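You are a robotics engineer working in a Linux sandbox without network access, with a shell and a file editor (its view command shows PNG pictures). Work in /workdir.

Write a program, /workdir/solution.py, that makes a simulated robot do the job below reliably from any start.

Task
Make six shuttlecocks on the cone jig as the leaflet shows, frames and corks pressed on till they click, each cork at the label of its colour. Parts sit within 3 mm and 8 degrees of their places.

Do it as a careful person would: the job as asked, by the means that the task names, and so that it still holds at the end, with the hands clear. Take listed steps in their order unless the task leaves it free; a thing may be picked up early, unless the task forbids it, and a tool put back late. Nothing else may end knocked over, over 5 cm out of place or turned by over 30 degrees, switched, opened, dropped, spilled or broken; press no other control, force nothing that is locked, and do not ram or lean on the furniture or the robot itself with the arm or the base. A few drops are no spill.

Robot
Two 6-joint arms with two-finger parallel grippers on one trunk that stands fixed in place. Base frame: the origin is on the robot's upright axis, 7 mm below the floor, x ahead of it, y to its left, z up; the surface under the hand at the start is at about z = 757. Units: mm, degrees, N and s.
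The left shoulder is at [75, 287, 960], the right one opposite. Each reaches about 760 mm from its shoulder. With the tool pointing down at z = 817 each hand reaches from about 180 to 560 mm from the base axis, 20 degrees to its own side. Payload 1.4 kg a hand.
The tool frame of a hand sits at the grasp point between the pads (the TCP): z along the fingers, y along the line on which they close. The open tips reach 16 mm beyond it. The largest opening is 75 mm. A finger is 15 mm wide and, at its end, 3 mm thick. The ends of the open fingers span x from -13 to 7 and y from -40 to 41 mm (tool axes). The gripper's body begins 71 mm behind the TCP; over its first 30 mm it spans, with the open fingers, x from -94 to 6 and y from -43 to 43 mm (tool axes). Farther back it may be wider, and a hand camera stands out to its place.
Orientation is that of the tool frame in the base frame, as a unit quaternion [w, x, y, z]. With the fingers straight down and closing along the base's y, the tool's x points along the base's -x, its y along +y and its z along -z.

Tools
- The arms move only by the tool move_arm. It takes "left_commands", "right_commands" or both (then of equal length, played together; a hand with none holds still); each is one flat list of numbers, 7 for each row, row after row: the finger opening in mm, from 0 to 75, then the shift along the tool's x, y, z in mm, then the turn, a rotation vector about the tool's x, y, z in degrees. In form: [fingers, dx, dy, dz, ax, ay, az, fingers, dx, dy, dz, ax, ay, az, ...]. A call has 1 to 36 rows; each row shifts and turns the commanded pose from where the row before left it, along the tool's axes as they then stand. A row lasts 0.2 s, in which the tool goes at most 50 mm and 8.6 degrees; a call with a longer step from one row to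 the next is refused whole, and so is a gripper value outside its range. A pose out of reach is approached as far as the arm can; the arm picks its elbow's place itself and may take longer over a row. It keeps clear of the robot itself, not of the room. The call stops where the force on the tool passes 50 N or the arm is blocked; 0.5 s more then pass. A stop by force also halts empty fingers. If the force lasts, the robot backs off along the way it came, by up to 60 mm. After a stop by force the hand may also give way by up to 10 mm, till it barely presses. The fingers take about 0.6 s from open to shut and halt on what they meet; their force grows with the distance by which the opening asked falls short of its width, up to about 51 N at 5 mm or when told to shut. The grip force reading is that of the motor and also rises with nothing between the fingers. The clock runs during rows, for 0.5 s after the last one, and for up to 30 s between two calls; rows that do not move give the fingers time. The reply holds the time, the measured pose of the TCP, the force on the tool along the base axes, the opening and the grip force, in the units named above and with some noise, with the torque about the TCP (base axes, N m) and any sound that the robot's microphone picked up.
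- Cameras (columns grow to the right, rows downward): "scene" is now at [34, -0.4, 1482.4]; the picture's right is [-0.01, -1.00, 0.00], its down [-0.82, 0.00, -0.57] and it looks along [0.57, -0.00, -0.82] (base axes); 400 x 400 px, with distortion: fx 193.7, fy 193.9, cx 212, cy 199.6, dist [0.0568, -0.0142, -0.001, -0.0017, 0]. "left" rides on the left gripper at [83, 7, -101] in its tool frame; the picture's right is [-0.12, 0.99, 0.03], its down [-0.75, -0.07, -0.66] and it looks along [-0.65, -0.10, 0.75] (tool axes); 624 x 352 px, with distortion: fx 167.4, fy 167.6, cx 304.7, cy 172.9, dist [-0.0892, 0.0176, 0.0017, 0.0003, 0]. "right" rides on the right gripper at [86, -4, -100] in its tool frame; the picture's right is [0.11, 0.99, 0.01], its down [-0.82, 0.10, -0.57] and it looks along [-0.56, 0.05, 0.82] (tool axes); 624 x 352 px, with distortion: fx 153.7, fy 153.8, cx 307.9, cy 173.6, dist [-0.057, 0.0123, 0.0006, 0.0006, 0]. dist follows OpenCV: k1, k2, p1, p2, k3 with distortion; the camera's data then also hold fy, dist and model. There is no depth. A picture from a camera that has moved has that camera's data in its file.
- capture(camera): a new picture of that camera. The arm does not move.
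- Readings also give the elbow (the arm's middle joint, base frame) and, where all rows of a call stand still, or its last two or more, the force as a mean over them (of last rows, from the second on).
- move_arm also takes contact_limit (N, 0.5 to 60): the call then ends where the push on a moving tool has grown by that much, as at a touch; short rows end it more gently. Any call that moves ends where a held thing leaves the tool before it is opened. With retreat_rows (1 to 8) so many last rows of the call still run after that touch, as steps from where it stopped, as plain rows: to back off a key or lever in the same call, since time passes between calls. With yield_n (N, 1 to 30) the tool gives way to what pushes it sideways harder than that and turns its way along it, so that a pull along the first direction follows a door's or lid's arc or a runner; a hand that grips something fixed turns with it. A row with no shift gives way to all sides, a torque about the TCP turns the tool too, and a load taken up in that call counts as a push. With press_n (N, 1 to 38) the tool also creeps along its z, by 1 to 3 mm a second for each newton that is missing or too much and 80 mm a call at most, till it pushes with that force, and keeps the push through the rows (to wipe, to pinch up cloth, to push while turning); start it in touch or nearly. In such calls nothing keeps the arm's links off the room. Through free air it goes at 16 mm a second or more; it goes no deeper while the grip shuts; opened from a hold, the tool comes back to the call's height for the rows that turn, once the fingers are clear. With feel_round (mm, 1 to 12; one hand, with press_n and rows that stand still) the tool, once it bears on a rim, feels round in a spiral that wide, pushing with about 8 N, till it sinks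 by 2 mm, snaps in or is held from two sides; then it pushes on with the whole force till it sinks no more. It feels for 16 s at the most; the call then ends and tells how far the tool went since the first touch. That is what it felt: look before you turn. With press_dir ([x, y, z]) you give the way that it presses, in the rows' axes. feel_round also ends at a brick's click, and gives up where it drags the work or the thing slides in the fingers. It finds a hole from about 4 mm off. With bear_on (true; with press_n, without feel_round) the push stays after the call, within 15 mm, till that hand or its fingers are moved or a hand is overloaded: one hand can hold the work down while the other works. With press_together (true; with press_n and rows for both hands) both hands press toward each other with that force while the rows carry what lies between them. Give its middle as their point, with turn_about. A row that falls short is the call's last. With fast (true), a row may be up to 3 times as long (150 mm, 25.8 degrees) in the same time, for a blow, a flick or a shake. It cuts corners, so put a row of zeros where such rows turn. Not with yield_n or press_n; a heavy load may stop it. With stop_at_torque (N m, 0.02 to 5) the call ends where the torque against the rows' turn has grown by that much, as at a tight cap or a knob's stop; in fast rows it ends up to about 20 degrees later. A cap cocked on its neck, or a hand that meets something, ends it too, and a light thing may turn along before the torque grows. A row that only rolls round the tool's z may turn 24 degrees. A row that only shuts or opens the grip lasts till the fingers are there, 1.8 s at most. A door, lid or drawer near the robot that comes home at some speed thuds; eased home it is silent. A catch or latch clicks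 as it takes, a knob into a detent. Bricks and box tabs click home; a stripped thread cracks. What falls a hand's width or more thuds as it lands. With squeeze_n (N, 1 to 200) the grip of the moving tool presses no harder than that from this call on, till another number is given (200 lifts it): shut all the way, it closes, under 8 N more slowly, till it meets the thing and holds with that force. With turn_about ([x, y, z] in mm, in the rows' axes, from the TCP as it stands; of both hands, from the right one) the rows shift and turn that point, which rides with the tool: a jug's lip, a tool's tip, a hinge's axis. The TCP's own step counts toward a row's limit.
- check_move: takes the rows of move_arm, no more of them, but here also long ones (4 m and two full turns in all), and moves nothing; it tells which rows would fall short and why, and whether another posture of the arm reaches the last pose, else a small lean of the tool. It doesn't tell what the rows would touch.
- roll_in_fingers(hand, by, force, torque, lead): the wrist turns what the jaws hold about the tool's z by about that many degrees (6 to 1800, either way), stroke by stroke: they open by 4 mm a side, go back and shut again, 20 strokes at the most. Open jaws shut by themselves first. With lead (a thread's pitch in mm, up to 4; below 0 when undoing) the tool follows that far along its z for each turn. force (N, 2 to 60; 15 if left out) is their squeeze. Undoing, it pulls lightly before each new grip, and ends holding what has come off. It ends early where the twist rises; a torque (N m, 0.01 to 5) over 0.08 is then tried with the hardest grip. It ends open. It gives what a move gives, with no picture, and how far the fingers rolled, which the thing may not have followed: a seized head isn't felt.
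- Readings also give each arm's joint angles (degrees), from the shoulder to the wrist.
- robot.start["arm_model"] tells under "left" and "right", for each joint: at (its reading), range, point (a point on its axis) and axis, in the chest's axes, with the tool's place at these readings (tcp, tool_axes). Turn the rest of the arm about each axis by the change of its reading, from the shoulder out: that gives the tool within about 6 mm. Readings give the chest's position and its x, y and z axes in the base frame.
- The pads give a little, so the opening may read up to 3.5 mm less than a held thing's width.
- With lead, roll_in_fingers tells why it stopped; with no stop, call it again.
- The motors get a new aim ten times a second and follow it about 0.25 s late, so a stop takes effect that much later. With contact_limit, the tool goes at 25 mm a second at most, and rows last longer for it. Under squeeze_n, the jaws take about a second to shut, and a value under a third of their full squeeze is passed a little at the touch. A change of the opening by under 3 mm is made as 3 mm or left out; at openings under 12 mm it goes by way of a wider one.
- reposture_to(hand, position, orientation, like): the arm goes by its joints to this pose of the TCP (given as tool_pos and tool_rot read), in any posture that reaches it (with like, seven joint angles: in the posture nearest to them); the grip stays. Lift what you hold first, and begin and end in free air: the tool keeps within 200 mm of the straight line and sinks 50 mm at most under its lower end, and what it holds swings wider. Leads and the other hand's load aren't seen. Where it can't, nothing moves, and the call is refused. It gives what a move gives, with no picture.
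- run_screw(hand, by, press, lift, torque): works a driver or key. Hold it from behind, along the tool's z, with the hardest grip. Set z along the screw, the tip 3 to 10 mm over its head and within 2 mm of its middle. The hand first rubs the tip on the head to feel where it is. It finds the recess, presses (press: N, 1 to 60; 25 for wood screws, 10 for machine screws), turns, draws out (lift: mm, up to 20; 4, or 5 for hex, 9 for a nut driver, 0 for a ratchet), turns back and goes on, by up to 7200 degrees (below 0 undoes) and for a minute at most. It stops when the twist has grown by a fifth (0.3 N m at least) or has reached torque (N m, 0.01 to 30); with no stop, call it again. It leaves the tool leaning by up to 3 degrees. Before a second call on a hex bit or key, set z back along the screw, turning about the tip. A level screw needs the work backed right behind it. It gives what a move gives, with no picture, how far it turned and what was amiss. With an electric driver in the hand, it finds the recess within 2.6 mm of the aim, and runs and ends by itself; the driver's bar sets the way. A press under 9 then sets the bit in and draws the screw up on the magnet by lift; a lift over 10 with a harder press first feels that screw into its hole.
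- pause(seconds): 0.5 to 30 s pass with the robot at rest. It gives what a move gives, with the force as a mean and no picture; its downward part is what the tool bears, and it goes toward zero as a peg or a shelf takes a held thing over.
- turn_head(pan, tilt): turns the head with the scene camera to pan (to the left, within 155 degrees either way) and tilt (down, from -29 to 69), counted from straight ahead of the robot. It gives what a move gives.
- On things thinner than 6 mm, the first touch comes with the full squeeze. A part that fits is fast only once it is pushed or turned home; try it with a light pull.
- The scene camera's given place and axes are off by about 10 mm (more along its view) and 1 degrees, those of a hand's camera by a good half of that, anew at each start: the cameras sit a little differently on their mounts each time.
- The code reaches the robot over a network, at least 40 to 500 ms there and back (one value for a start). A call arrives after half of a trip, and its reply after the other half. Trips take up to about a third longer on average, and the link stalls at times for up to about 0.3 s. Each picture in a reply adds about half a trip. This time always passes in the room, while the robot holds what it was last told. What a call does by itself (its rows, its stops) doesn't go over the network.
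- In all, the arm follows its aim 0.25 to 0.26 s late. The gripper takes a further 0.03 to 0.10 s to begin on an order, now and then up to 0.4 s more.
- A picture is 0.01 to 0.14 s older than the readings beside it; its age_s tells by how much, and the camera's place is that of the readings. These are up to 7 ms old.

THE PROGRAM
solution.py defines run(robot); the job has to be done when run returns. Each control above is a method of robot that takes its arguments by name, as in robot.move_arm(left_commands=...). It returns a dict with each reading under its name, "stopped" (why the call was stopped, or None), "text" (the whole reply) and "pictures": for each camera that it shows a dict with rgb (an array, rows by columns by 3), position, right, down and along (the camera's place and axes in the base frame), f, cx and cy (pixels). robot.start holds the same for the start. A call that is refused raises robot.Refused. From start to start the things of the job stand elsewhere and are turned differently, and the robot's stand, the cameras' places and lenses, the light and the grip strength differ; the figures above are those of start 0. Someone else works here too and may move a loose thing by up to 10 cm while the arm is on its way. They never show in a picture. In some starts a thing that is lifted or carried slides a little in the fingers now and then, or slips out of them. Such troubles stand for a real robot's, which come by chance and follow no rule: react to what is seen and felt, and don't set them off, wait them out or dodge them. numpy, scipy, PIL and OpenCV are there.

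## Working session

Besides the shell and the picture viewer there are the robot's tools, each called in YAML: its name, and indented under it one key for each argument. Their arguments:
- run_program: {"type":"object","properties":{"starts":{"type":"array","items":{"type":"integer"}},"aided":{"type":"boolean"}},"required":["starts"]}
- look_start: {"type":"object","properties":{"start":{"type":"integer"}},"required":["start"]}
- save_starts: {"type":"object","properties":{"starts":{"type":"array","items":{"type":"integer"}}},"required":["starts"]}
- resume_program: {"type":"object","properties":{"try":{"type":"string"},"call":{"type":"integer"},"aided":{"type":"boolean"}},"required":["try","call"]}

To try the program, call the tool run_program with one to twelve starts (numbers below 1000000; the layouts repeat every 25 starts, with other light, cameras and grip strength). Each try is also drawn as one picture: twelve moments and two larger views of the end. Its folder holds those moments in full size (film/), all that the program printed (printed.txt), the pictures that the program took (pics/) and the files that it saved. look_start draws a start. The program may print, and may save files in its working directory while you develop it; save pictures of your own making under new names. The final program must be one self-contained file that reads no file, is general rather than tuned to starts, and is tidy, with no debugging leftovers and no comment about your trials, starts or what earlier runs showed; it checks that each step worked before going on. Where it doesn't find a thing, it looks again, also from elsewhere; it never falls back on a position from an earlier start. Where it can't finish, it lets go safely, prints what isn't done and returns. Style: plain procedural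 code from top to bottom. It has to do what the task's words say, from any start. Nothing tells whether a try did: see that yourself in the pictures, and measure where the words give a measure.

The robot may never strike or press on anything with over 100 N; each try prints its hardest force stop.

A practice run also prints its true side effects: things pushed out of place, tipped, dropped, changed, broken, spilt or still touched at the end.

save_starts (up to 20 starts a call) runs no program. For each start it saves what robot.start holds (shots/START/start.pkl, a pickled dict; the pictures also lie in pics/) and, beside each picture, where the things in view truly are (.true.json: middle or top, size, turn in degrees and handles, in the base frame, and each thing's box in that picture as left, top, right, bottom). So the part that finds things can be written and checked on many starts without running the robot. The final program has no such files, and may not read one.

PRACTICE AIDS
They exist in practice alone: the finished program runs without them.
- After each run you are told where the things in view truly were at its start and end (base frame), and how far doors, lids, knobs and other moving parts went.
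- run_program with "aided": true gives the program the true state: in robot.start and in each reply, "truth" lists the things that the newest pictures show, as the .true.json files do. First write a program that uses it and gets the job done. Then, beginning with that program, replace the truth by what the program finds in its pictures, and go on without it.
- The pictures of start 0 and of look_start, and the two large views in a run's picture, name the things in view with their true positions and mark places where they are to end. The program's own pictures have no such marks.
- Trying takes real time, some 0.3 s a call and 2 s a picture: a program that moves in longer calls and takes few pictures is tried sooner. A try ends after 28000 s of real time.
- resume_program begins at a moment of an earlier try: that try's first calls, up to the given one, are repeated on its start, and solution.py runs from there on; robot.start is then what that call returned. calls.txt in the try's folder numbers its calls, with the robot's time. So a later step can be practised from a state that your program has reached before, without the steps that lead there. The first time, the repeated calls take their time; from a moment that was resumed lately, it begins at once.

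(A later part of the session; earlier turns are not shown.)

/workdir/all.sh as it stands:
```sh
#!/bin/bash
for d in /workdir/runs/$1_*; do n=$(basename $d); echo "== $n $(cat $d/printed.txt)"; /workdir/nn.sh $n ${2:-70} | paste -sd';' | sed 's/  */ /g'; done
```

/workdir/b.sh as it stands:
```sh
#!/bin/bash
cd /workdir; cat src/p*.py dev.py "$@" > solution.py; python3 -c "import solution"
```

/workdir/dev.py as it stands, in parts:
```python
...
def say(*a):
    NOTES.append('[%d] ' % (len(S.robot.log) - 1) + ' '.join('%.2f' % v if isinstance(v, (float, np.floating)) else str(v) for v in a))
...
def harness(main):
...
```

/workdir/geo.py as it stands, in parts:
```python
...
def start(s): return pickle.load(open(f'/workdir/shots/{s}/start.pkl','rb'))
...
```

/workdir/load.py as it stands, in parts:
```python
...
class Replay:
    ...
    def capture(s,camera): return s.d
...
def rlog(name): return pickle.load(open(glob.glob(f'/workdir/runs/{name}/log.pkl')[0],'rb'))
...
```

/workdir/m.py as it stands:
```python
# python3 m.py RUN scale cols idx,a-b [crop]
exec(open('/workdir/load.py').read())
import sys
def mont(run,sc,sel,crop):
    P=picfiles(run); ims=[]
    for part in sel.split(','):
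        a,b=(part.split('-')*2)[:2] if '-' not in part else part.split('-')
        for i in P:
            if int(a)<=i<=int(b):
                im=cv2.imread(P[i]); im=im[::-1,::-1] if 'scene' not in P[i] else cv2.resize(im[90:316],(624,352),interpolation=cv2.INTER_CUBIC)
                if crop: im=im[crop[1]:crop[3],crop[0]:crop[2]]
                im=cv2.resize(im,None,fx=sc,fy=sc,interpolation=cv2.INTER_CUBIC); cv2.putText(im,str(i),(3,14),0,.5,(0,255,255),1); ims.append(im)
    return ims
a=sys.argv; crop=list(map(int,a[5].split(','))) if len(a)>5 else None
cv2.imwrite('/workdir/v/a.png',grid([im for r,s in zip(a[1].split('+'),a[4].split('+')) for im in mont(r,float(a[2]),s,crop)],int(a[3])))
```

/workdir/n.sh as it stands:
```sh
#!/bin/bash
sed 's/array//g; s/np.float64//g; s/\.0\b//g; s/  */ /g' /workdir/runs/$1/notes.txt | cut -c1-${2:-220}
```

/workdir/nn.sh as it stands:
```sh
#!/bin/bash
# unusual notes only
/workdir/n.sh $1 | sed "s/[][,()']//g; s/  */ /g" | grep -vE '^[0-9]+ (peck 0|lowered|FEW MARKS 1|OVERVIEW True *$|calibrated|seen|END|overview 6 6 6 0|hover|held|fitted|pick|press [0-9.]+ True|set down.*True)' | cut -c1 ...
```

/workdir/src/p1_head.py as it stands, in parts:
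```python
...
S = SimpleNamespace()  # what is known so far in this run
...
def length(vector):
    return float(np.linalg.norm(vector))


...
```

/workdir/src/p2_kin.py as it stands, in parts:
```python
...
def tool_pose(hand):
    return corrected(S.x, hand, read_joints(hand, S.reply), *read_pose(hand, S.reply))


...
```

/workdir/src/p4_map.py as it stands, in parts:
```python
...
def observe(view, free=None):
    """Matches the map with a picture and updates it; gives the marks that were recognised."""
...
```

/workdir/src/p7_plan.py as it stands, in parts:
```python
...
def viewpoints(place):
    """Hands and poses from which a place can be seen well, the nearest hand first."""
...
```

run_program:
  starts: [316,324,325,326,327,328,329,330,331,332,333,334]
  aided: true

```text
start 316: the program ran to its end; ended at 1282 s after 581 calls; force stops 0; side effects: none; picture: runs/036_start316/film.png
truly, at the start (base frame, mm): feather crown middle [596.0, 364.0, 765.0], turned -52.0 degrees; feather crown middle [373.0, 318.0, 765.0], turned -57.0 degrees; feather crown middle [380.0, 12.0, 765.0], turned 149.0 degrees; feather crown middle [396.0, -278.0, 765.0], turned 107.0 degrees; feather crown middle [615.0, 262.0, 765.0], turned 79.0 degrees; feather crown middle [760.0, 269.0, 765.0], turned 128.0 degrees; nylon frame middle [369.0, -117.0, 765.0], turned -78.0 degrees; green-striped cork middle [439.0, -376.0, 756.0], turned -108.0 degrees; nylon frame middle [498.0, 226.0, 765.0], turned 24.0 degrees; green-striped cork middle [327.0, -451.0, 756.0], turned 6.0 degrees; nylon frame middle [565.0, -170.0, 765.0], turned -86.0 degrees; blue-striped cork middle [671.0, -347.0, 756.0], turned 4.0 degrees; nylon frame middle [509.0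, -180.0, 765.0], turned -27.0 degrees; blue-striped cork middle [554.0, -466.0, 756.0], turned 159.0 degrees; nylon frame middle [479.0, -264.0, 765.0], turned -73.0 degrees; red-striped cork middle [326.0, -277.0, 756.0], turned -173.0 degrees
truly, at the end (base frame, mm): feather crown middle [588.0, 105.0, 779.0], turned -78.0 degrees; feather crown middle [501.0, 111.0, 779.0], turned -75.0 degrees; feather crown middle [576.0, -80.0, 779.0], turned 129.0 degrees; feather crown middle [489.0, -74.0, 779.0], turned 132.0 degrees; feather crown middle [582.0, 12.0, 779.0], turned 54.0 degrees; feather crown middle [495.0, 18.0, 779.0], turned 98.0 degrees; nylon frame middle [588.0, 105.0, 814.0], turned -43.0 degrees; green-striped cork middle [588.0, 105.0, 840.0], turned -23.0 degrees; nylon frame middle [501.0, 111.0, 814.0], turned 11.0 degrees; green-striped cork middle [501.0, 111.0, 840.0], turned 108.0 degrees; nylon frame middle [582.0, 12.0, 814.0], turned -63.0 degrees; blue-striped cork middle [582.0, 12.0, 840.0], turned 39.0 degrees; nylon frame middle [495.0, 18.0, 814.0], turned -6.0 degrees; blue-striped cork middle [495.0, 18.0, 840.0], turned -146.0 degrees; nylon frame middle [489.0, -74.0, 814.0], turned -48.0 degrees; red-striped cork middle [489.0, -74.0, 840.0], turned -151.0 degrees

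start 324: the program ran to its end; ended at 1061 s after 521 calls; force stops 0; side effects: none; picture: runs/036_start324/film.png
truly, at the start (base frame, mm): feather crown middle [359.0, -142.0, 773.0], turned 139.0 degrees; feather crown middle [468.0, 278.0, 773.0], turned -25.0 degrees; feather crown middle [259.0, 128.0, 773.0], turned 86.0 degrees; feather crown middle [355.0, 321.0, 773.0], turned -89.0 degrees; feather crown middle [252.0, 360.0, 773.0], turned 161.0 degrees; feather crown middle [672.0, 328.0, 773.0], turned 46.0 degrees; nylon frame middle [282.0, -80.0, 773.0], turned -91.0 degrees; green-striped cork middle [254.0, -236.0, 765.0], turned -144.0 degrees; nylon frame middle [329.0, -263.0, 773.0], turned 122.0 degrees; green-striped cork middle [380.0, -401.0, 765.0], turned -131.0 degrees; nylon frame middle [274.0, 246.0, 773.0], turned -76.0 degrees; blue-striped cork middle [450.0, -269.0, 765.0], turned -63.0 degrees; nylon frame middle [427.0, -144.0, 773.0], turned 106.0 degrees; blue-striped cork middle [383.0, -259.0, 765.0], turned 7.0 degrees; nylon frame middle [560.0, -104.0, 773.0], turned 113.0 degrees; red-striped cork middle [281.0, -426.0, 765.0], turned 179.0 degrees
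truly, at the end (base frame, mm): feather crown middle [392.0, 47.0, 788.0], turned 156.0 degrees; feather crown middle [480.0, 144.0, 788.0], turned -40.0 degrees; feather crown middle [484.0, -46.0, 788.0], turned 54.0 degrees; feather crown middle [481.0, 50.0, 788.0], turned -124.0 degrees; feather crown middle [390.0, 142.0, 788.0], turned 123.0 degrees; feather crown middle [394.0, -49.0, 788.0], turned -1.0 degrees; nylon frame middle [480.0, 144.0, 824.0], turned -53.0 degrees; green-striped cork middle [480.0, 144.0, 850.0], turned -96.0 degrees; nylon frame middle [484.0, -46.0, 824.0], turned 144.0 degrees; green-striped cork middle [390.0, 142.0, 850.0], turned -63.0 degrees; nylon frame middle [481.0, 50.0, 824.0], turned -95.0 degrees; blue-striped cork middle [392.0, 47.0, 850.0], turned -22.0 degrees; nylon frame middle [392.0, 47.0, 824.0], turned 129.0 degrees; blue-striped cork middle [481.0, 50.0, 850.0], turned 39.0 degrees; nylon frame middle [390.0, 142.0, 824.0], turned 145.0 degrees; red-striped cork middle [394.0, -49.0, 850.0], turned -117.0 degrees

start 325: the program ran to its end; ended at 1150 s after 544 calls; force stops 0; side effects: none; picture: runs/036_start325/film.png
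truly, at the start (base frame, mm): feather crown middle [332.0, -172.0, 777.0], turned 72.0 degrees; feather crown middle [730.0, 280.0, 777.0], turned 27.0 degrees; feather crown middle [388.0, 275.0, 777.0], turned 166.0 degrees; feather crown middle [337.0, -264.0, 777.0], turned -21.0 degrees; feather crown middle [598.0, 70.0, 777.0], turned 123.0 degrees; feather crown middle [528.0, 377.0, 777.0], turned 80.0 degrees; nylon frame middle [524.0, 220.0, 777.0], turned 136.0 degrees; green-striped cork middle [415.0, -333.0, 768.0], turned -113.0 degrees; nylon frame middle [248.0, -191.0, 777.0], turned 53.0 degrees; green-striped cork middle [466.0, -246.0, 768.0], turned -54.0 degrees; nylon frame middle [324.0, -89.0, 777.0], turned 7.0 degrees; blue-striped cork middle [346.0, -336.0, 768.0], turned 29.0 degrees; nylon frame middle [294.0, 161.0, 777.0], turned 49.0 degrees; blue-striped cork middle [571.0, -222.0, 768.0], turned 80.0 degrees; nylon frame middle [602.0, -60.0, 777.0], turned 76.0 degrees; red-striped cork middle [552.0, -459.0, 768.0], turned 119.0 degrees
truly, at the end (base frame, mm): feather crown middle [421.0, 37.0, 791.0], turned 91.0 degrees; feather crown middle [420.0, -58.0, 791.0], turned -36.0 degrees; feather crown middle [422.0, 132.0, 791.0], turned 144.0 degrees; feather crown middle [509.0, -59.0, 791.0], turned 0.0 degrees; feather crown middle [511.0, 36.0, 791.0], turned 115.0 degrees; feather crown middle [512.0, 131.0, 791.0], turned 49.0 degrees; nylon frame middle [421.0, 37.0, 827.0], turned 109.0 degrees; green-striped cork middle [422.0, 132.0, 853.0], turned -26.0 degrees; nylon frame middle [420.0, -58.0, 827.0], turned 58.0 degrees; green-striped cork middle [512.0, 131.0, 853.0], turned 31.0 degrees; nylon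 frame middle [512.0, 131.0, 827.0], turned 42.0 degrees; blue-striped cork middle [421.0, 37.0, 853.0], turned 78.0 degrees; nylon frame middle [422.0, 132.0, 827.0], turned 54.0 degrees; blue-striped cork middle [511.0, 36.0, 853.0], turned 108.0 degrees; nylon frame middle [511.0, 36.0, 827.0], turned 87.0 degrees; red-striped cork middle [509.0, -59.0, 853.0], turned 165.0 degrees

start 326: the program ran to its end; ended at 1110 s after 509 calls; force stops 0; side effects: none; picture: runs/036_start326/film.png
truly, at the start (base frame, mm): feather crown middle [300.0, 345.0, 779.0], turned 119.0 degrees; feather crown middle [477.0, 264.0, 779.0], turned 166.0 degrees; feather crown middle [292.0, 19.0, 779.0], turned 93.0 degrees; feather crown middle [310.0, 159.0, 779.0], turned -140.0 degrees; feather crown middle [642.0, 282.0, 779.0], turned 90.0 degrees; feather crown middle [363.0, -150.0, 779.0], turned -139.0 degrees; nylon frame middle [302.0, -74.0, 779.0], turned 78.0 degrees; green-striped cork middle [475.0, -333.0, 770.0], turned -84.0 degrees; nylon frame middle [304.0, -193.0, 779.0], turned -144.0 degrees; green-striped cork middle [318.0, -309.0, 770.0], turned 26.0 degrees; nylon frame middle [360.0, -249.0, 779.0], turned 80.0 degrees; blue-striped cork middle [413.0, -369.0, 770.0], turned -174.0 degrees; nylon frame middle [594.0, 376.0, 779.0], turned 82.0 degrees; blue-striped cork middle [354.0, -456.0, 770.0], turned -18.0 degrees; nylon frame middle [438.0, -144.0, 779.0], turned 6.0 degrees; red-striped cork middle [540.0, -399.0, 770.0], turned -39.0 degrees
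truly, at the end (base frame, mm): feather crown middle [529.0, 130.0, 794.0], turned 90.0 degrees; feather crown middle [436.0, 138.0, 794.0], turned 149.0 degrees; feather crown middle [420.0, -60.0, 794.0], turned 76.0 degrees; feather crown middle [428.0, 39.0, 794.0], turned -140.0 degrees; feather crown middle [521.0, 31.0, 794.0], turned 75.0 degrees; feather crown middle [513.0, -68.0, 794.0], turned -138.0 degrees; nylon frame middle [436.0, 138.0, 832.0], turned 112.0 degrees; green-striped cork middle [436.0, 138.0, 859.0], turned 5.0 degrees; nylon frame middle [521.0, 31.0, 832.0], turned -109.0 degrees; green-striped cork middle [529.0, 130.0, 859.0], turned 110.0 degrees; nylon frame middle [513.0, -68.0, 832.0], turned 97.0 degrees; blue-striped cork middle [521.0, 31.0, 859.0], turned -130.0 degrees; nylon frame middle [529.0, 130.0, 832.0], turned 71.0 degrees; blue-striped cork middle [428.0, 39.0, 859.0], turned 49.0 degrees; nylon frame middle [420.0, -60.0, 832.0], turned 17.0 degrees; red-striped cork middle [513.0, -68.0, 859.0], turned -2.0 degrees

start 327: the program ran to its end; ended at 1195 s after 564 calls; force stops 0; side effects: none; picture: runs/036_start327/film.png
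truly, at the start (base frame, mm): feather crown middle [445.0, -274.0, 770.0], turned -156.0 degrees; feather crown middle [311.0, 379.0, 770.0], turned -154.0 degrees; feather crown middle [341.0, 180.0, 770.0], turned -154.0 degrees; feather crown middle [468.0, -194.0, 770.0], turned -53.0 degrees; feather crown middle [321.0, 262.0, 770.0], turned 44.0 degrees; feather crown middle [615.0, 395.0, 770.0], turned 119.0 degrees; nylon frame middle [352.0, -186.0, 770.0], turned 24.0 degrees; green-striped cork middle [581.0, -438.0, 761.0], turned -76.0 degrees; nylon frame middle [310.0, -273.0, 770.0], turned -142.0 degrees; green-striped cork middle [315.0, -442.0, 761.0], turned 119.0 degrees; nylon frame middle [491.0, 314.0, 770.0], turned 23.0 degrees; blue-striped cork middle [358.0, -396.0, 761.0], turned 64.0 degrees; nylon frame middle [352.0, 40.0, 770.0], turned -66.0 degrees; blue-striped cork middle [609.0, -318.0, 761.0], turned -101.0 degrees; nylon frame middle [624.0, -164.0, 770.0], turned -118.0 degrees; red-striped cork middle [549.0, -377.0, 761.0], turned 144.0 degrees
truly, at the end (base frame, mm): feather crown middle [570.0, -61.0, 785.0], turned -137.0 degrees; feather crown middle [477.0, 41.0, 785.0], turned 159.0 degrees; feather crown middle [575.0, 139.0, 785.0], turned -151.0 degrees; feather crown middle [475.0, -59.0, 785.0], turned -37.0 degrees; feather crown middle [479.0, 142.0, 785.0], turned 32.0 degrees; feather crown middle [573.0, 40.0, 785.0], turned 83.0 degrees; nylon frame middle [573.0, 40.0, 823.0], turned 54.0 degrees; green-striped cork middle [575.0, 139.0, 851.0], turned 20.0 degrees; nylon frame middle [475.0, -59.0, 823.0], turned -118.0 degrees; green-striped cork middle [479.0, 142.0, 851.0], turned -136.0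 degrees; nylon frame middle [479.0, 142.0, 823.0], turned 0.0 degrees; blue-striped cork middle [573.0, 40.0, 851.0], turned 151.0 degrees; nylon frame middle [575.0, 139.0, 823.0], turned -42.0 degrees; blue-striped cork middle [477.0, 41.0, 851.0], turned -60.0 degrees; nylon frame middle [477.0, 41.0, 823.0], turned -93.0 degrees; red-striped cork middle [475.0, -59.0, 851.0], turned -177.0 degrees

start 328: the program ran to its end; ended at 1101 s after 533 calls; force stops 0; side effects: none; picture: runs/036_start328/film.png
truly, at the start (base frame, mm): feather crown middle [294.0, 140.0, 772.0], turned -115.0 degrees; feather crown middle [426.0, 286.0, 772.0], turned -79.0 degrees; feather crown middle [271.0, -124.0, 772.0], turned 162.0 degrees; feather crown middle [525.0, -184.0, 772.0], turned -84.0 degrees; feather crown middle [523.0, 257.0, 772.0], turned -169.0 degrees; feather crown middle [701.0, 335.0, 772.0], turned 60.0 degrees; nylon frame middle [336.0, -167.0, 772.0], turned -148.0 degrees; green-striped cork middle [622.0, -235.0, 764.0], turned -89.0 degrees; nylon frame middle [345.0, -271.0, 772.0], turned -161.0 degrees; green-striped cork middle [375.0, -370.0, 764.0], turned 25.0 degrees; nylon frame middle [302.0, 259.0, 772.0], turned -115.0 degrees; blue-striped cork middle [359.0, -320.0, 764.0], turned -135.0 degrees; nylon frame middle [448.0, -307.0, 772.0], turned -74.0 degrees; blue-striped cork middle [268.0, -373.0, 764.0], turned 47.0 degrees; nylon frame middle [445.0, -156.0, 772.0], turned -2.0 degrees; red-striped cork middle [514.0, -438.0, 764.0], turned -115.0 degrees
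truly, at the end (base frame, mm): feather crown middle [513.0, 118.0, 786.0], turned -104.0 degrees; feather crown middle [428.0, 119.0, 786.0], turned -102.0 degrees; feather crown middle [425.0, 28.0, 786.0], turned -171.0 degrees; feather crown middle [510.0, -64.0, 786.0], turned -72.0 degrees; feather crown middle [424.0, -62.0, 786.0], turned 152.0 degrees; feather crown middle [511.0, 27.0, 786.0], turned 28.0 degrees; nylon frame middle [511.0, 27.0, 820.0], turned -118.0 degrees; green-striped cork middle [513.0, 118.0, 845.0], turned -36.0 degrees; nylon frame middle [425.0, 28.0, 820.0], turned -128.0 degrees; green-striped cork middle [428.0, 119.0, 845.0], turned 84.0 degrees; nylon frame middle [513.0, 118.0, 820.0], turned -127.0 degrees; blue-striped cork middle [511.0, 27.0, 845.0], turned -96.0 degrees; nylon frame middle [424.0, -62.0, 820.0], turned -41.0 degrees; blue-striped cork middle [425.0, 28.0, 845.0], turned 151.0 degrees; nylon frame middle [510.0, -64.0, 820.0], turned 5.0 degrees; red-striped cork middle [424.0, -62.0, 845.0], turned -65.0 degrees

start 329: the program ran to its end; ended at 1368 s after 558 calls; force stops 0; side effects: none; picture: runs/036_start329/film.png
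truly, at the start (base frame, mm): feather crown middle [342.0, 232.0, 769.0], turned -137.0 degrees; feather crown middle [434.0, 405.0, 769.0], turned 128.0 degrees; feather crown middle [623.0, -128.0, 769.0], turned -147.0 degrees; feather crown middle [529.0, -233.0, 769.0], turned 124.0 degrees; feather crown middle [500.0, 261.0, 769.0], turned 160.0 degrees; feather crown middle [641.0, 205.0, 769.0], turned 84.0 degrees; nylon frame middle [322.0, -76.0, 769.0], turned -96.0 degrees; green-striped cork middle [417.0, -258.0, 761.0], turned -12.0 degrees; nylon frame middle [303.0, -152.0, 769.0], turned -116.0 degrees; green-striped cork middle [357.0, -312.0, 761.0], turned 9.0 degrees; nylon frame middle [398.0, -93.0, 769.0], turned 178.0 degrees; blue-striped cork middle [593.0, -252.0, 761.0], turned -17.0 degrees; nylon frame middle [448.0, -111.0, 769.0], turned -39.0 degrees; blue-striped cork middle [698.0, -297.0, 761.0], turned -3.0 degrees; nylon frame middle [316.0, 44.0, 769.0], turned -56.0 degrees; red-striped cork middle [528.0, -315.0, 761.0], turned -171.0 degrees
truly, at the end (base frame, mm): feather crown middle [554.0, 170.0, 782.0], turned -175.0 degrees; feather crown middle [469.0, 173.0, 782.0], turned 95.0 degrees; feather crown middle [547.0, -9.0, 782.0], turned -133.0 degrees; feather crown middle [463.0, -5.0, 782.0], turned 149.0 degrees; feather crown middle [466.0, 83.0, 782.0], turned 128.0 degrees; feather crown middle [551.0, 81.0, 782.0], turned 74.0 degrees; nylon frame middle [469.0, 173.0, 816.0], turned -58.0 degrees; green-striped cork middle [469.0, 173.0, 841.0], turned 60.0 degrees; nylon frame middle [466.0, 83.0, 816.0], turned -81.0 degrees; green-striped cork middle [554.0, 170.0, 841.0], turned 94.0 degrees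; nylon frame middle [551.0, 81.0, 816.0], turned -158.0 degrees; blue-striped cork middle [466.0, 83.0, 841.0], turned 20.0 degrees; nylon frame middle [463.0, -5.0, 816.0], turned -32.0 degrees; blue-striped cork middle [551.0, 81.0, 841.0], turned 70.0 degrees; nylon frame middle [554.0, 170.0, 816.0], turned -26.0 degrees; red-striped cork middle [463.0, -5.0, 841.0], turned -133.0 degrees

start 330: the program ran to its end; ended at 1690 s after 712 calls; force stops 0; side effects: none; picture: runs/036_start330/film.png
truly, at the start (base frame, mm): feather crown middle [367.0, -40.0, 760.0], turned 16.0 degrees; feather crown middle [417.0, 110.0, 760.0], turned -27.0 degrees; feather crown middle [592.0, 178.0, 760.0], turned -2.0 degrees; feather crown middle [508.0, -177.0, 760.0], turned 94.0 degrees; feather crown middle [550.0, 278.0, 760.0], turned 84.0 degrees; feather crown middle [760.0, 312.0, 760.0], turned 137.0 degrees; nylon frame middle [497.0, 337.0, 760.0], turned 165.0 degrees; green-striped cork middle [478.0, -323.0, 752.0], turned -140.0 degrees; nylon frame middle [397.0, -342.0, 760.0], turned 10.0 degrees; green-striped cork middle [360.0, -280.0, 752.0], turned 12.0 degrees; nylon frame middle [433.0, -141.0, 760.0], turned -20.0 degrees; blue-striped cork middle [426.0, -420.0, 752.0], turned -13.0 degrees; nylon frame middle [407.0, -268.0, 760.0], turned -102.0 degrees; blue-striped cork middle [672.0, -420.0, 752.0], turned 64.0 degrees; nylon frame middle [593.0, -227.0, 760.0], turned -34.0 degrees; red-striped cork middle [480.0, -474.0, 752.0], turned -112.0 degrees
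truly, at the end (base frame, mm): feather crown middle [605.0, -91.0, 774.0], turned -3.0 degrees; feather crown middle [525.0, 1.0, 774.0], turned -42.0 degrees; feather crown middle [612.0, 85.0, 774.0], turned -9.0 degrees; feather crown middle [520.0, -88.0, 774.0], turned 102.0 degrees; feather crown middle [528.0, 89.0, 774.0], turned 64.0 degrees; feather crown middle [608.0, -3.0, 774.0], turned 88.0 degrees; nylon frame middle [528.0, 89.0, 807.0], turned 138.0 degrees; green-striped cork middle [528.0, 89.0, 832.0], turned -72.0 degrees; nylon frame middle [605.0, -91.0, 807.0], turned 40.0 degrees; green-striped cork middle [612.0, 85.0, 832.0], turned 76.0 degrees; nylon frame middle [612.0, 85.0, 807.0], turned 9.0 degrees; blue-striped cork middle [525.0, 1.0, 832.0], turned 38.0 degrees; nylon frame middle [520.0, -88.0, 807.0], turned -81.0 degrees; blue-striped cork middle [608.0, -3.0, 832.0], turned 105.0 degrees; nylon frame middle [608.0, -3.0, 807.0], turned -13.0 degrees; red-striped cork middle [605.0, -91.0, 832.0], turned -68.0 degrees

start 331: the program ran to its end; ended at 1156 s after 530 calls; force stops 0; side effects: none; picture: runs/036_start331/film.png
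truly, at the start (base frame, mm): feather crown middle [344.0, -230.0, 764.0], turned -80.0 degrees; feather crown middle [331.0, 277.0, 764.0], turned -169.0 degrees; feather crown middle [408.0, 245.0, 764.0], turned -140.0 degrees; feather crown middle [442.0, 347.0, 764.0], turned 11.0 degrees; feather crown middle [516.0, 305.0, 764.0], turned -144.0 degrees; feather crown middle [471.0, -198.0, 764.0], turned -158.0 degrees; nylon frame middle [275.0, -27.0, 765.0], turned 143.0 degrees; green-striped cork middle [498.0, -313.0, 756.0], turned -125.0 degrees; nylon frame middle [303.0, -133.0, 765.0], turned -94.0 degrees; green-striped cork middle [335.0, -368.0, 756.0], turned 103.0 degrees; nylon frame middle [403.0, -144.0, 765.0], turned -67.0 degrees; blue-striped cork middle [422.0, -317.0, 756.0], turned 162.0 degrees; nylon frame middle [326.0, 103.0, 765.0], turned 160.0 degrees; blue-striped cork middle [634.0, -322.0, 756.0], turned 151.0 degrees; nylon frame middle [553.0, -151.0, 765.0], turned -148.0 degrees; red-striped cork middle [499.0, -491.0, 756.0], turned 43.0 degrees
truly, at the end (base frame, mm): feather crown middle [443.0, 35.0, 779.0], turned -55.0 degrees; feather crown middle [530.0, 29.0, 779.0], turned 167.0 degrees; feather crown middle [538.0, 122.0, 779.0], turned -155.0 degrees; feather crown middle [436.0, -57.0, 779.0], turned -38.0 degrees; feather crown middle [450.0, 129.0, 779.0], turned -154.0 degrees; feather crown middle [524.0, -64.0, 779.0], turned -156.0 degrees; nylon frame middle [450.0, 129.0, 814.0], turned 175.0 degrees; green-striped cork middle [450.0, 129.0, 840.0], turned -45.0 degrees; nylon frame middle [443.0, 35.0, 814.0], turned -68.0 degrees; green-striped cork middle [538.0, 122.0, 840.0], turned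 -164.0 degrees; nylon frame middle [436.0, -57.0, 814.0], turned -59.0 degrees; blue-striped cork middle [443.0, 35.0, 840.0], turned -156.0 degrees; nylon frame middle [538.0, 122.0, 814.0], turned 175.0 degrees; blue-striped cork middle [530.0, 29.0, 840.0], turned -173.0 degrees; nylon frame middle [524.0, -64.0, 814.0], turned -138.0 degrees; red-striped cork middle [524.0, -64.0, 840.0], turned 91.0 degrees

start 332: the program ran to its end; ended at 1207 s after 551 calls; force stops 0; side effects: none; picture: runs/036_start332/film.png
truly, at the start (base frame, mm): feather crown middle [327.0, 18.0, 766.0], turned 135.0 degrees; feather crown middle [321.0, 348.0, 766.0], turned 77.0 degrees; feather crown middle [428.0, 268.0, 766.0], turned -28.0 degrees; feather crown middle [419.0, -196.0, 766.0], turned -16.0 degrees; feather crown middle [624.0, 239.0, 766.0], turned -16.0 degrees; nylon frame middle [361.0, -95.0, 766.0], turned -6.0 degrees; green-striped cork middle [299.0, -348.0, 758.0], turned 13.0 degrees; nylon frame middle [311.0, -170.0, 766.0], turned -126.0 degrees; green-striped cork middle [484.0, -401.0, 758.0], turned -143.0 degrees; nylon frame middle [466.0, -149.0, 766.0], turned -4.0 degrees; blue-striped cork middle [402.0, -319.0, 758.0], turned 136.0 degrees; nylon frame middle [536.0, 306.0, 766.0], turned 166.0 degrees; blue-striped cork middle [509.0, -279.0, 758.0], turned -127.0 degrees; nylon frame middle [558.0, -131.0, 766.0], turned -18.0 degrees; red-striped cork middle [352.0, -417.0, 758.0], turned 17.0 degrees; nylon frame middle [544.0, -228.0, 766.0], turned -42.0 degrees
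truly, at the end (base frame, mm): feather crown middle [560.0, 147.0, 780.0], turned 177.0 degrees; feather crown middle [474.0, 150.0, 780.0], turned 46.0 degrees; feather crown middle [472.0, 59.0, 780.0], turned -59.0 degrees; feather crown middle [469.0, -32.0, 780.0], turned -7.0 degrees; feather crown middle [557.0, 57.0, 780.0], turned -42.0 degrees; feather crown middle [555.0, -35.0, 780.0], turned 164.0 degrees; nylon frame middle [474.0, 150.0, 814.0], turned 26.0 degrees; green-striped cork middle [474.0, 150.0, 840.0], turned 100.0 degrees; nylon frame middle [560.0, 147.0, 814.0], turned -82.0 degrees; green-striped cork middle [560.0, 147.0, 840.0], turned -49.0 degrees; nylon frame middle [472.0, 59.0, 814.0], turned 17.0 degrees; blue-striped cork middle [557.0, 57.0, 840.0], turned -149.0 degrees; nylon frame middle [557.0, 57.0, 814.0], turned 139.0 degrees; blue-striped cork middle [472.0, 59.0, 840.0], turned -88.0 degrees; nylon frame middle [555.0, -35.0, 814.0], turned -9.0 degrees; red-striped cork middle [555.0, -35.0, 840.0], turned 67.0 degrees

start 333: the program ran to its end; ended at 1143 s after 524 calls; force stops 0; side effects: none; picture: runs/036_start333/film.png
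truly, at the start (base frame, mm): feather crown middle [444.0, -273.0, 778.0], turned -176.0 degrees; feather crown middle [405.0, 347.0, 778.0], turned -39.0 degrees; feather crown middle [328.0, 69.0, 778.0], turned 41.0 degrees; feather crown middle [540.0, 309.0, 778.0], turned -31.0 degrees; feather crown middle [647.0, 186.0, 778.0], turned 149.0 degrees; feather crown middle [409.0, 212.0, 778.0], turned -91.0 degrees; nylon frame middle [303.0, -225.0, 778.0], turned -99.0 degrees; green-striped cork middle [283.0, -295.0, 769.0], turned -158.0 degrees; nylon frame middle [368.0, -292.0, 778.0], turned -16.0 degrees; green-striped cork middle [321.0, -545.0, 769.0], turned 9.0 degrees; nylon frame middle [332.0, -168.0, 778.0], turned -102.0 degrees; blue-striped cork middle [380.0, -436.0, 769.0], turned 17.0 degrees; nylon frame middle [334.0, -59.0, 778.0], turned -71.0 degrees; blue-striped cork middle [290.0, -424.0, 769.0], turned -49.0 degrees; nylon frame middle [613.0, -296.0, 778.0], turned -163.0 degrees; red-striped cork middle [418.0, -361.0, 769.0], turned 123.0 degrees
truly, at the end (base frame, mm): feather crown middle [433.0, -114.0, 793.0], turned -155.0 degrees; feather crown middle [552.0, 75.0, 793.0], turned -66.0 degrees; feather crown middle [527.0, -125.0, 793.0], turned 6.0 degrees; feather crown middle [445.0, -14.0, 793.0], turned -66.0 degrees; feather crown middle [541.0, -24.0, 793.0], turned 126.0 degrees; feather crown middle [457.0, 86.0, 793.0], turned -104.0 degrees; nylon frame middle [527.0, -125.0, 832.0], turned -94.0 degrees; green-striped cork middle [552.0, 75.0, 860.0], turned -77.0 degrees; nylon frame middle [445.0, -14.0, 832.0], turned 20.0 degrees; green-striped cork middle [457.0, 86.0, 860.0], turned 95.0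 degrees; nylon frame middle [552.0, 75.0, 832.0], turned -68.0 degrees; blue-striped cork middle [541.0, -24.0, 860.0], turned 68.0 degrees; nylon frame middle [457.0, 86.0, 832.0], turned -46.0 degrees; blue-striped cork middle [445.0, -14.0, 860.0], turned 13.0 degrees; nylon frame middle [541.0, -24.0, 832.0], turned -134.0 degrees; red-striped cork middle [527.0, -125.0, 860.0], turned 152.0 degrees

start 334: the program ran to its end; ended at 1183 s after 555 calls; force stops 0; side effects: none; picture: runs/036_start334/film.png
truly, at the start (base frame, mm): feather crown middle [290.0, -154.0, 770.0], turned 32.0 degrees; feather crown middle [353.0, 319.0, 770.0], turned 171.0 degrees; feather crown middle [556.0, 183.0, 770.0], turned 94.0 degrees; feather crown middle [467.0, 323.0, 770.0], turned -31.0 degrees; feather crown middle [450.0, -304.0, 770.0], turned 142.0 degrees; feather crown middle [669.0, 317.0, 770.0], turned -117.0 degrees; nylon frame middle [272.0, -34.0, 770.0], turned -68.0 degrees; green-striped cork middle [574.0, -368.0, 762.0], turned -45.0 degrees; nylon frame middle [326.0, 228.0, 770.0], turned 121.0 degrees; green-striped cork middle [516.0, -332.0, 762.0], turned -109.0 degrees; nylon frame middle [429.0, -159.0, 770.0], turned -88.0 degrees; blue-striped cork middle [578.0, -414.0, 762.0], turned 37.0 degrees; nylon frame middle [441.0, 242.0, 770.0], turned -4.0 degrees; blue-striped cork middle [326.0, -356.0, 762.0], turned 96.0 degrees; nylon frame middle [550.0, -188.0, 770.0], turned -109.0 degrees; red-striped cork middle [238.0, -350.0, 762.0], turned 136.0 degrees
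truly, at the end (base frame, mm): feather crown middle [424.0, -85.0, 783.0], turned 29.0 degrees; feather crown middle [529.0, 82.0, 783.0], turned 151.0 degrees; feather crown middle [435.0, 4.0, 783.0], turned 64.0 degrees; feather crown middle [445.0, 92.0, 783.0], turned -57.0 degrees; feather crown middle [508.0, -95.0, 783.0], turned 166.0 degrees; feather crown middle [518.0, -7.0, 783.0], turned 174.0 degrees; nylon frame middle [445.0, 92.0, 817.0], turned -39.0 degrees; green-striped cork middle [445.0, 92.0, 842.0], turned 7.0 degrees; nylon frame middle [435.0, 4.0, 817.0], turned 98.0 degrees; green-striped cork middle [529.0, 82.0, 842.0], turned -23.0 degrees; nylon frame middle [424.0, -85.0, 817.0], turned -79.0 degrees; blue-striped cork middle [518.0, -7.0, 842.0], turned 126.0 degrees; nylon frame middle [529.0, 82.0, 817.0], turned -19.0 degrees; blue-striped cork middle [435.0, 4.0, 842.0], turned 146.0 degrees; nylon frame middle [518.0, -7.0, 817.0], turned -90.0 degrees; red-striped cork middle [424.0, -85.0, 842.0], turned -179.0 degrees
```

```bash
cd /workdir && cp -r src old/src036; ./all.sh 036 60 | cut -c1-1500
```

```text
== 036_start316 
26 INSPECT cork 328.5 -453.7 0 2;30 INSPECT cork 329.1 -280.1 0 1;82 FEW MARKS 0 False;89 HELD UNFIT 0.56 -0.2 -1.3 0.8;93 FEW MARKS 0 True;248 NOT THERE frame 571.5 -172.5;251 overview 0 4 6 0;415 peck 1 -1.4 0.3 2. 
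== 036_start324 

== 036_start325 
26 INSPECT cork 265.8 -360.3 0 1;91 HELD UNFIT 0.56 0.1 0.3 0.4
== 036_start326 
26 INSPECT cork 374.1 -454. 0 2;30 INSPECT cork 240.7 -382.1 0 1
== 036_start327 
26 INSPECT cork 315.9 -441.3 0 1;458 peck 1 -0.3 0.5 2.6
== 036_start328 
5 overview 6 6 7 0;26 INSPECT cork 628. -233.9 0 1;90 REACH;92 REACH;140 NOT THERE crown 535.8 256.2;143 overview 2 6 6 0;171 HELD UNFIT 0.11 -0.7 -0.2 -0.8
== 036_start329 
23 CALIBRATED right 2 7 6 2;59 BAD WIDTH 54.00 False
== 036_start330 
13 CALIBRATED left 5 7 5 2;74 FEW MARKS 0 False;79 HELD UNFIT 0.78 -0. -0.8 0.5;411 peck 1 1. -0.1 6. ;415 peck 2 2.9 1.2 5.6;416 SLID -0.75;421 peck 3 -0.5 -0.3 6. ;427 peck 4 2.6 0.1 5.9;431 peck 5 -0.5 -2.4 5.8;439 peck 6 0.2 1.8 6.6;447 peck 7 2. -1.2 5.8;451 peck 8 3. 0.1 5.8;455 peck 9 -1.7 0.5 5.6;461 peck 10 2.6 0.6 5.8;467 peck 11 -2.6 -1.4 6. ;475 peck 12 -1.6 1.5 5.5;479 peck 13 3.3 -0.3 6.6;491 SEEN 45.00 0.00 2 None 2;665 peck 1 -1.7 -0.9 4.9;673 peck 2 2. 0.2 5. ;681 peck 3 -1.5 -0. 5. ;685 peck 4 0.2 1.8 5. ;689 peck 5 -0.4 -1.1 5.2;697 peck 6 -1.3 0.3 1.6
== 036_start331 
5 overview 6 7 7 0;26 overview 6 5 7 0;26 INSPECT cork 660.5 274.3 0 7;29 IDENTIFIED cork frame 660.5 274.3 646.9 265.6
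== 036_start332 
26 INSPECT cork 355.6 -414.3 0 2;56 NOT THERE crown 625.1 242. ;59 overview 5 6 6 0;92 HELD UNFIT 0.52 0.1 -0.5 0.7;373 FEW MARKS 0 True
== 036_start333 
26 INSPECT cork 294. -294.4 0 4;30 INSPECT cork 331.5 -544.2 0 1;465 peck 1 -0.5 0.6 5. ;473 peck 2 -0.8 -0.5 1.9
== 036_start334 
26 INSPECT cork 242.5 -347.8 0 1;385 HELD UNFIT 0.13 1.4 0.3 1.1;389 SLID 8.75;516 peck 1 -0.5 0.5 1.5
```

```bash
cd /workdir && ./n.sh 036_start330 130 | awk -F'[][]' '($2>=392 && $2<=432) || ($2>=645 && $2<=702)' | cut -c1-110; python3 m.py 036_start330 1.6 4 403-415,657-666,695-697 210,110,430,260
```

```text
[392] held 0.34 [-1. 0.9 -0.3]
[402] hover [ 1.1 1.2 12.1]
[403] peck 0 [0.9 0.2 5.3]
[410] hover [ 1.6 0.3 14.8]
[411] peck 1 [ 1. -0.1 6. ]
[414] hover [ 1.6 -0.5 8.4]
[415] peck 2 [2.9 1.2 5.6]
[416] SLID -0.75
[420] hover [-0.9 -0.5 11.9]
[421] peck 3 [-0.5 -0.3 6. ]
[426] hover [0.5 0.5 8.6]
[427] peck 4 [2.6 0.1 5.9]
[430] hover [-0.9 -1.2 7.1]
[431] peck 5 [-0.5 -2.4 5.8]
[647] pick cork right 36 [ 522.7 -258.7] off [-1.8 -0.2 -1.3]
[650] held 0.48 [-0.8 1. -0.2]
[656] hover [-0.4 -0.8 9. ]
[657] peck 0 [-1.9 -0. 5. ]
[664] hover [ 0.5 -1.8 11.2]
[665] peck 1 [-1.7 -0.9 4.9]
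[672] hover [ 3. -0.9 15.2]
[673] peck 2 [2. 0.2 5. ]
[680] hover [-1.2 0. 10.4]
[681] peck 3 [-1.5 -0. 5. ]
[684] hover [-0. 1.7 6.3]
[685] peck 4 [0.2 1.8 5. ]
[688] hover [-0.9 -1.2 10.2]
[689] peck 5 [-0.4 -1.1 5.2]
[696] hover [-1.6 1. 8.3]
[697] peck 6 [-1.3 0.3 1.6]
[702] press 21.00 True [ -7.3 -1.4 -13.5] [1.87, 2.03, 21.38] 0.00 None
```

View /workdir/v/a.png

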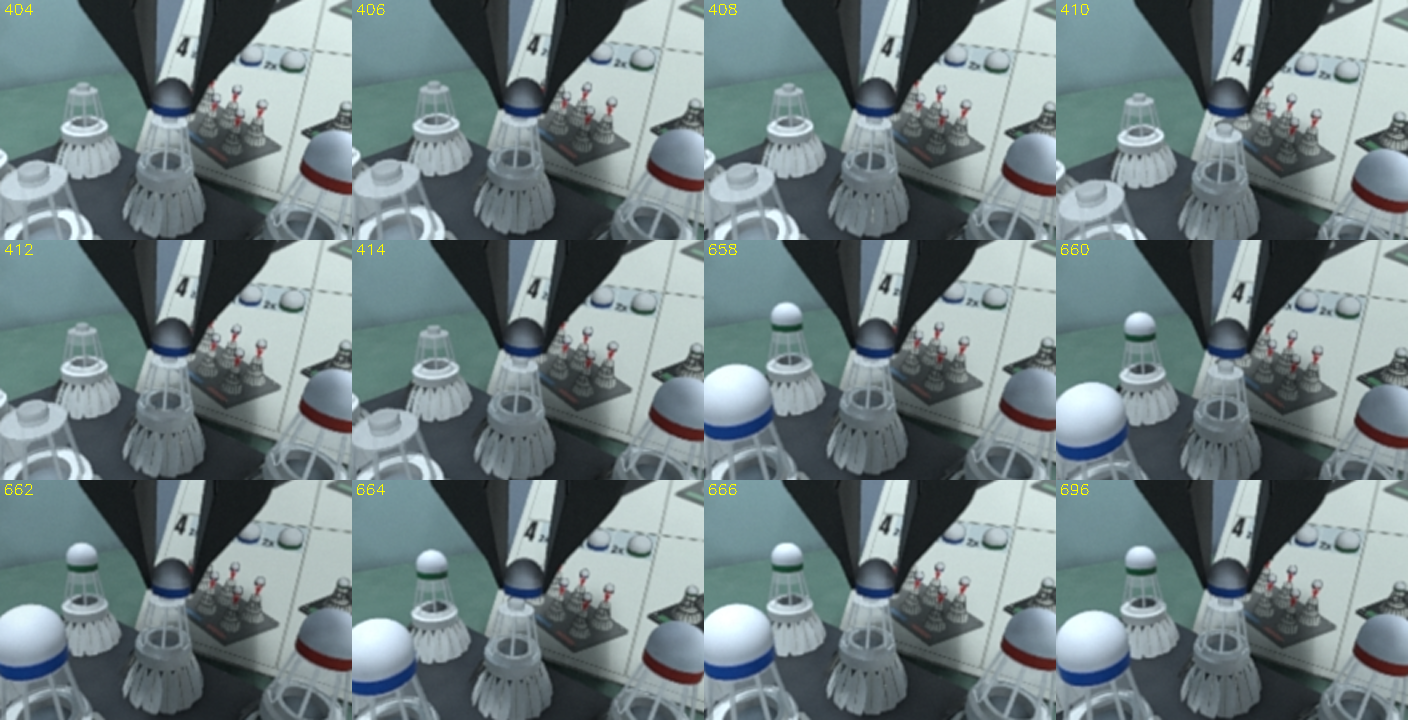

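```bash
cd /workdir && cat > xdrop.py <<'E'
import random
_travel, CARRIES = travel, {}
DROP_AT = {'crown': (2, 5), 'frame': (1, 3, 5), 'cork': (2, 4)}
def travel(hand, goal, fine=True):
    if S.held and length((tool_pose(hand)[0] - goal[0])[:2]) > 80 and goal[0][2] > 85 and not getattr(S, 'nodrop', 0):
        kind = S.held.part.kind; CARRIES[kind] = CARRIES.get(kind, 0) + 1
        if CARRIES[kind] in DROP_AT[kind]:
            real = S.robot.robot; rnd = random.Random(int(S.robot.start['left_tool_pos'][0] * 10) + sum(CARRIES.values()))
            class Dropper:
                Refused = real.Refused
                def __getattr__(s, n): return getattr(real, n)
                def move_arm(s, **kw):
                    rows = np.reshape(kw.get(hand + '_commands', []), (-1, 7))
                    if len(rows) < 18: return real.move_arm(**kw)
                    k = rnd.randrange(1, max(len(rows) - 15, 3)); rows = rows[:k + 2]; rows[k:, 0] = 75
                    real.move_arm(**{hand + '_commands': rows.ravel().tolist()})
                    r = real.move_arm(**{hand + '_commands': [0, 0, 0, 0, 0, 0, 0]})
                    S.robot.robot = real
                    return dict(r, stopped='staged drop %d' % k)
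            S.robot.robot = Dropper(); ok = _travel(hand, goal, fine); S.robot.robot = real
            return ok
    return _travel(hand, goal, fine)
E
cat > x33.py <<'E'
_lose = lose_held
def lose_held(hand):
    kind, place = S.held.part.kind, tool_pose(hand)[0]
    _lose(hand)
    for h, pose in viewpoints(place * [1, 1, 0] + [0, 0, 150])[:2]:
        S.opening[h] = 75.; travel(h, pose); observe(capture(h)); say('DROPVIEW', kind, place)
run = harness(run)
E
./b.sh xdrop.py x33.py; python3 - <<'E'
exec(open('/workdir/load.py').read())
L=rlog('035_start323'); print([t for t in L[71][2]['truth'] if 'crown' in t['name']][2:4])
E
```

```text
[{'name': 'feather crown', 'centre': [560.0, -196.0, 764.0], 'size': [64.0, 64.0, 40.0], 'yaw': 118.0, 'tilt': 0, 'foot_top_z': [744.0, 784.0]}, {'name': 'feather crown', 'centre': [559.0, 78.0, 792.0], 'size': [64.0, 64.0, 40.0], 'yaw': -52.0, 'tilt': 36, 'foot_top_z': [749.0, 835.0]}]
```

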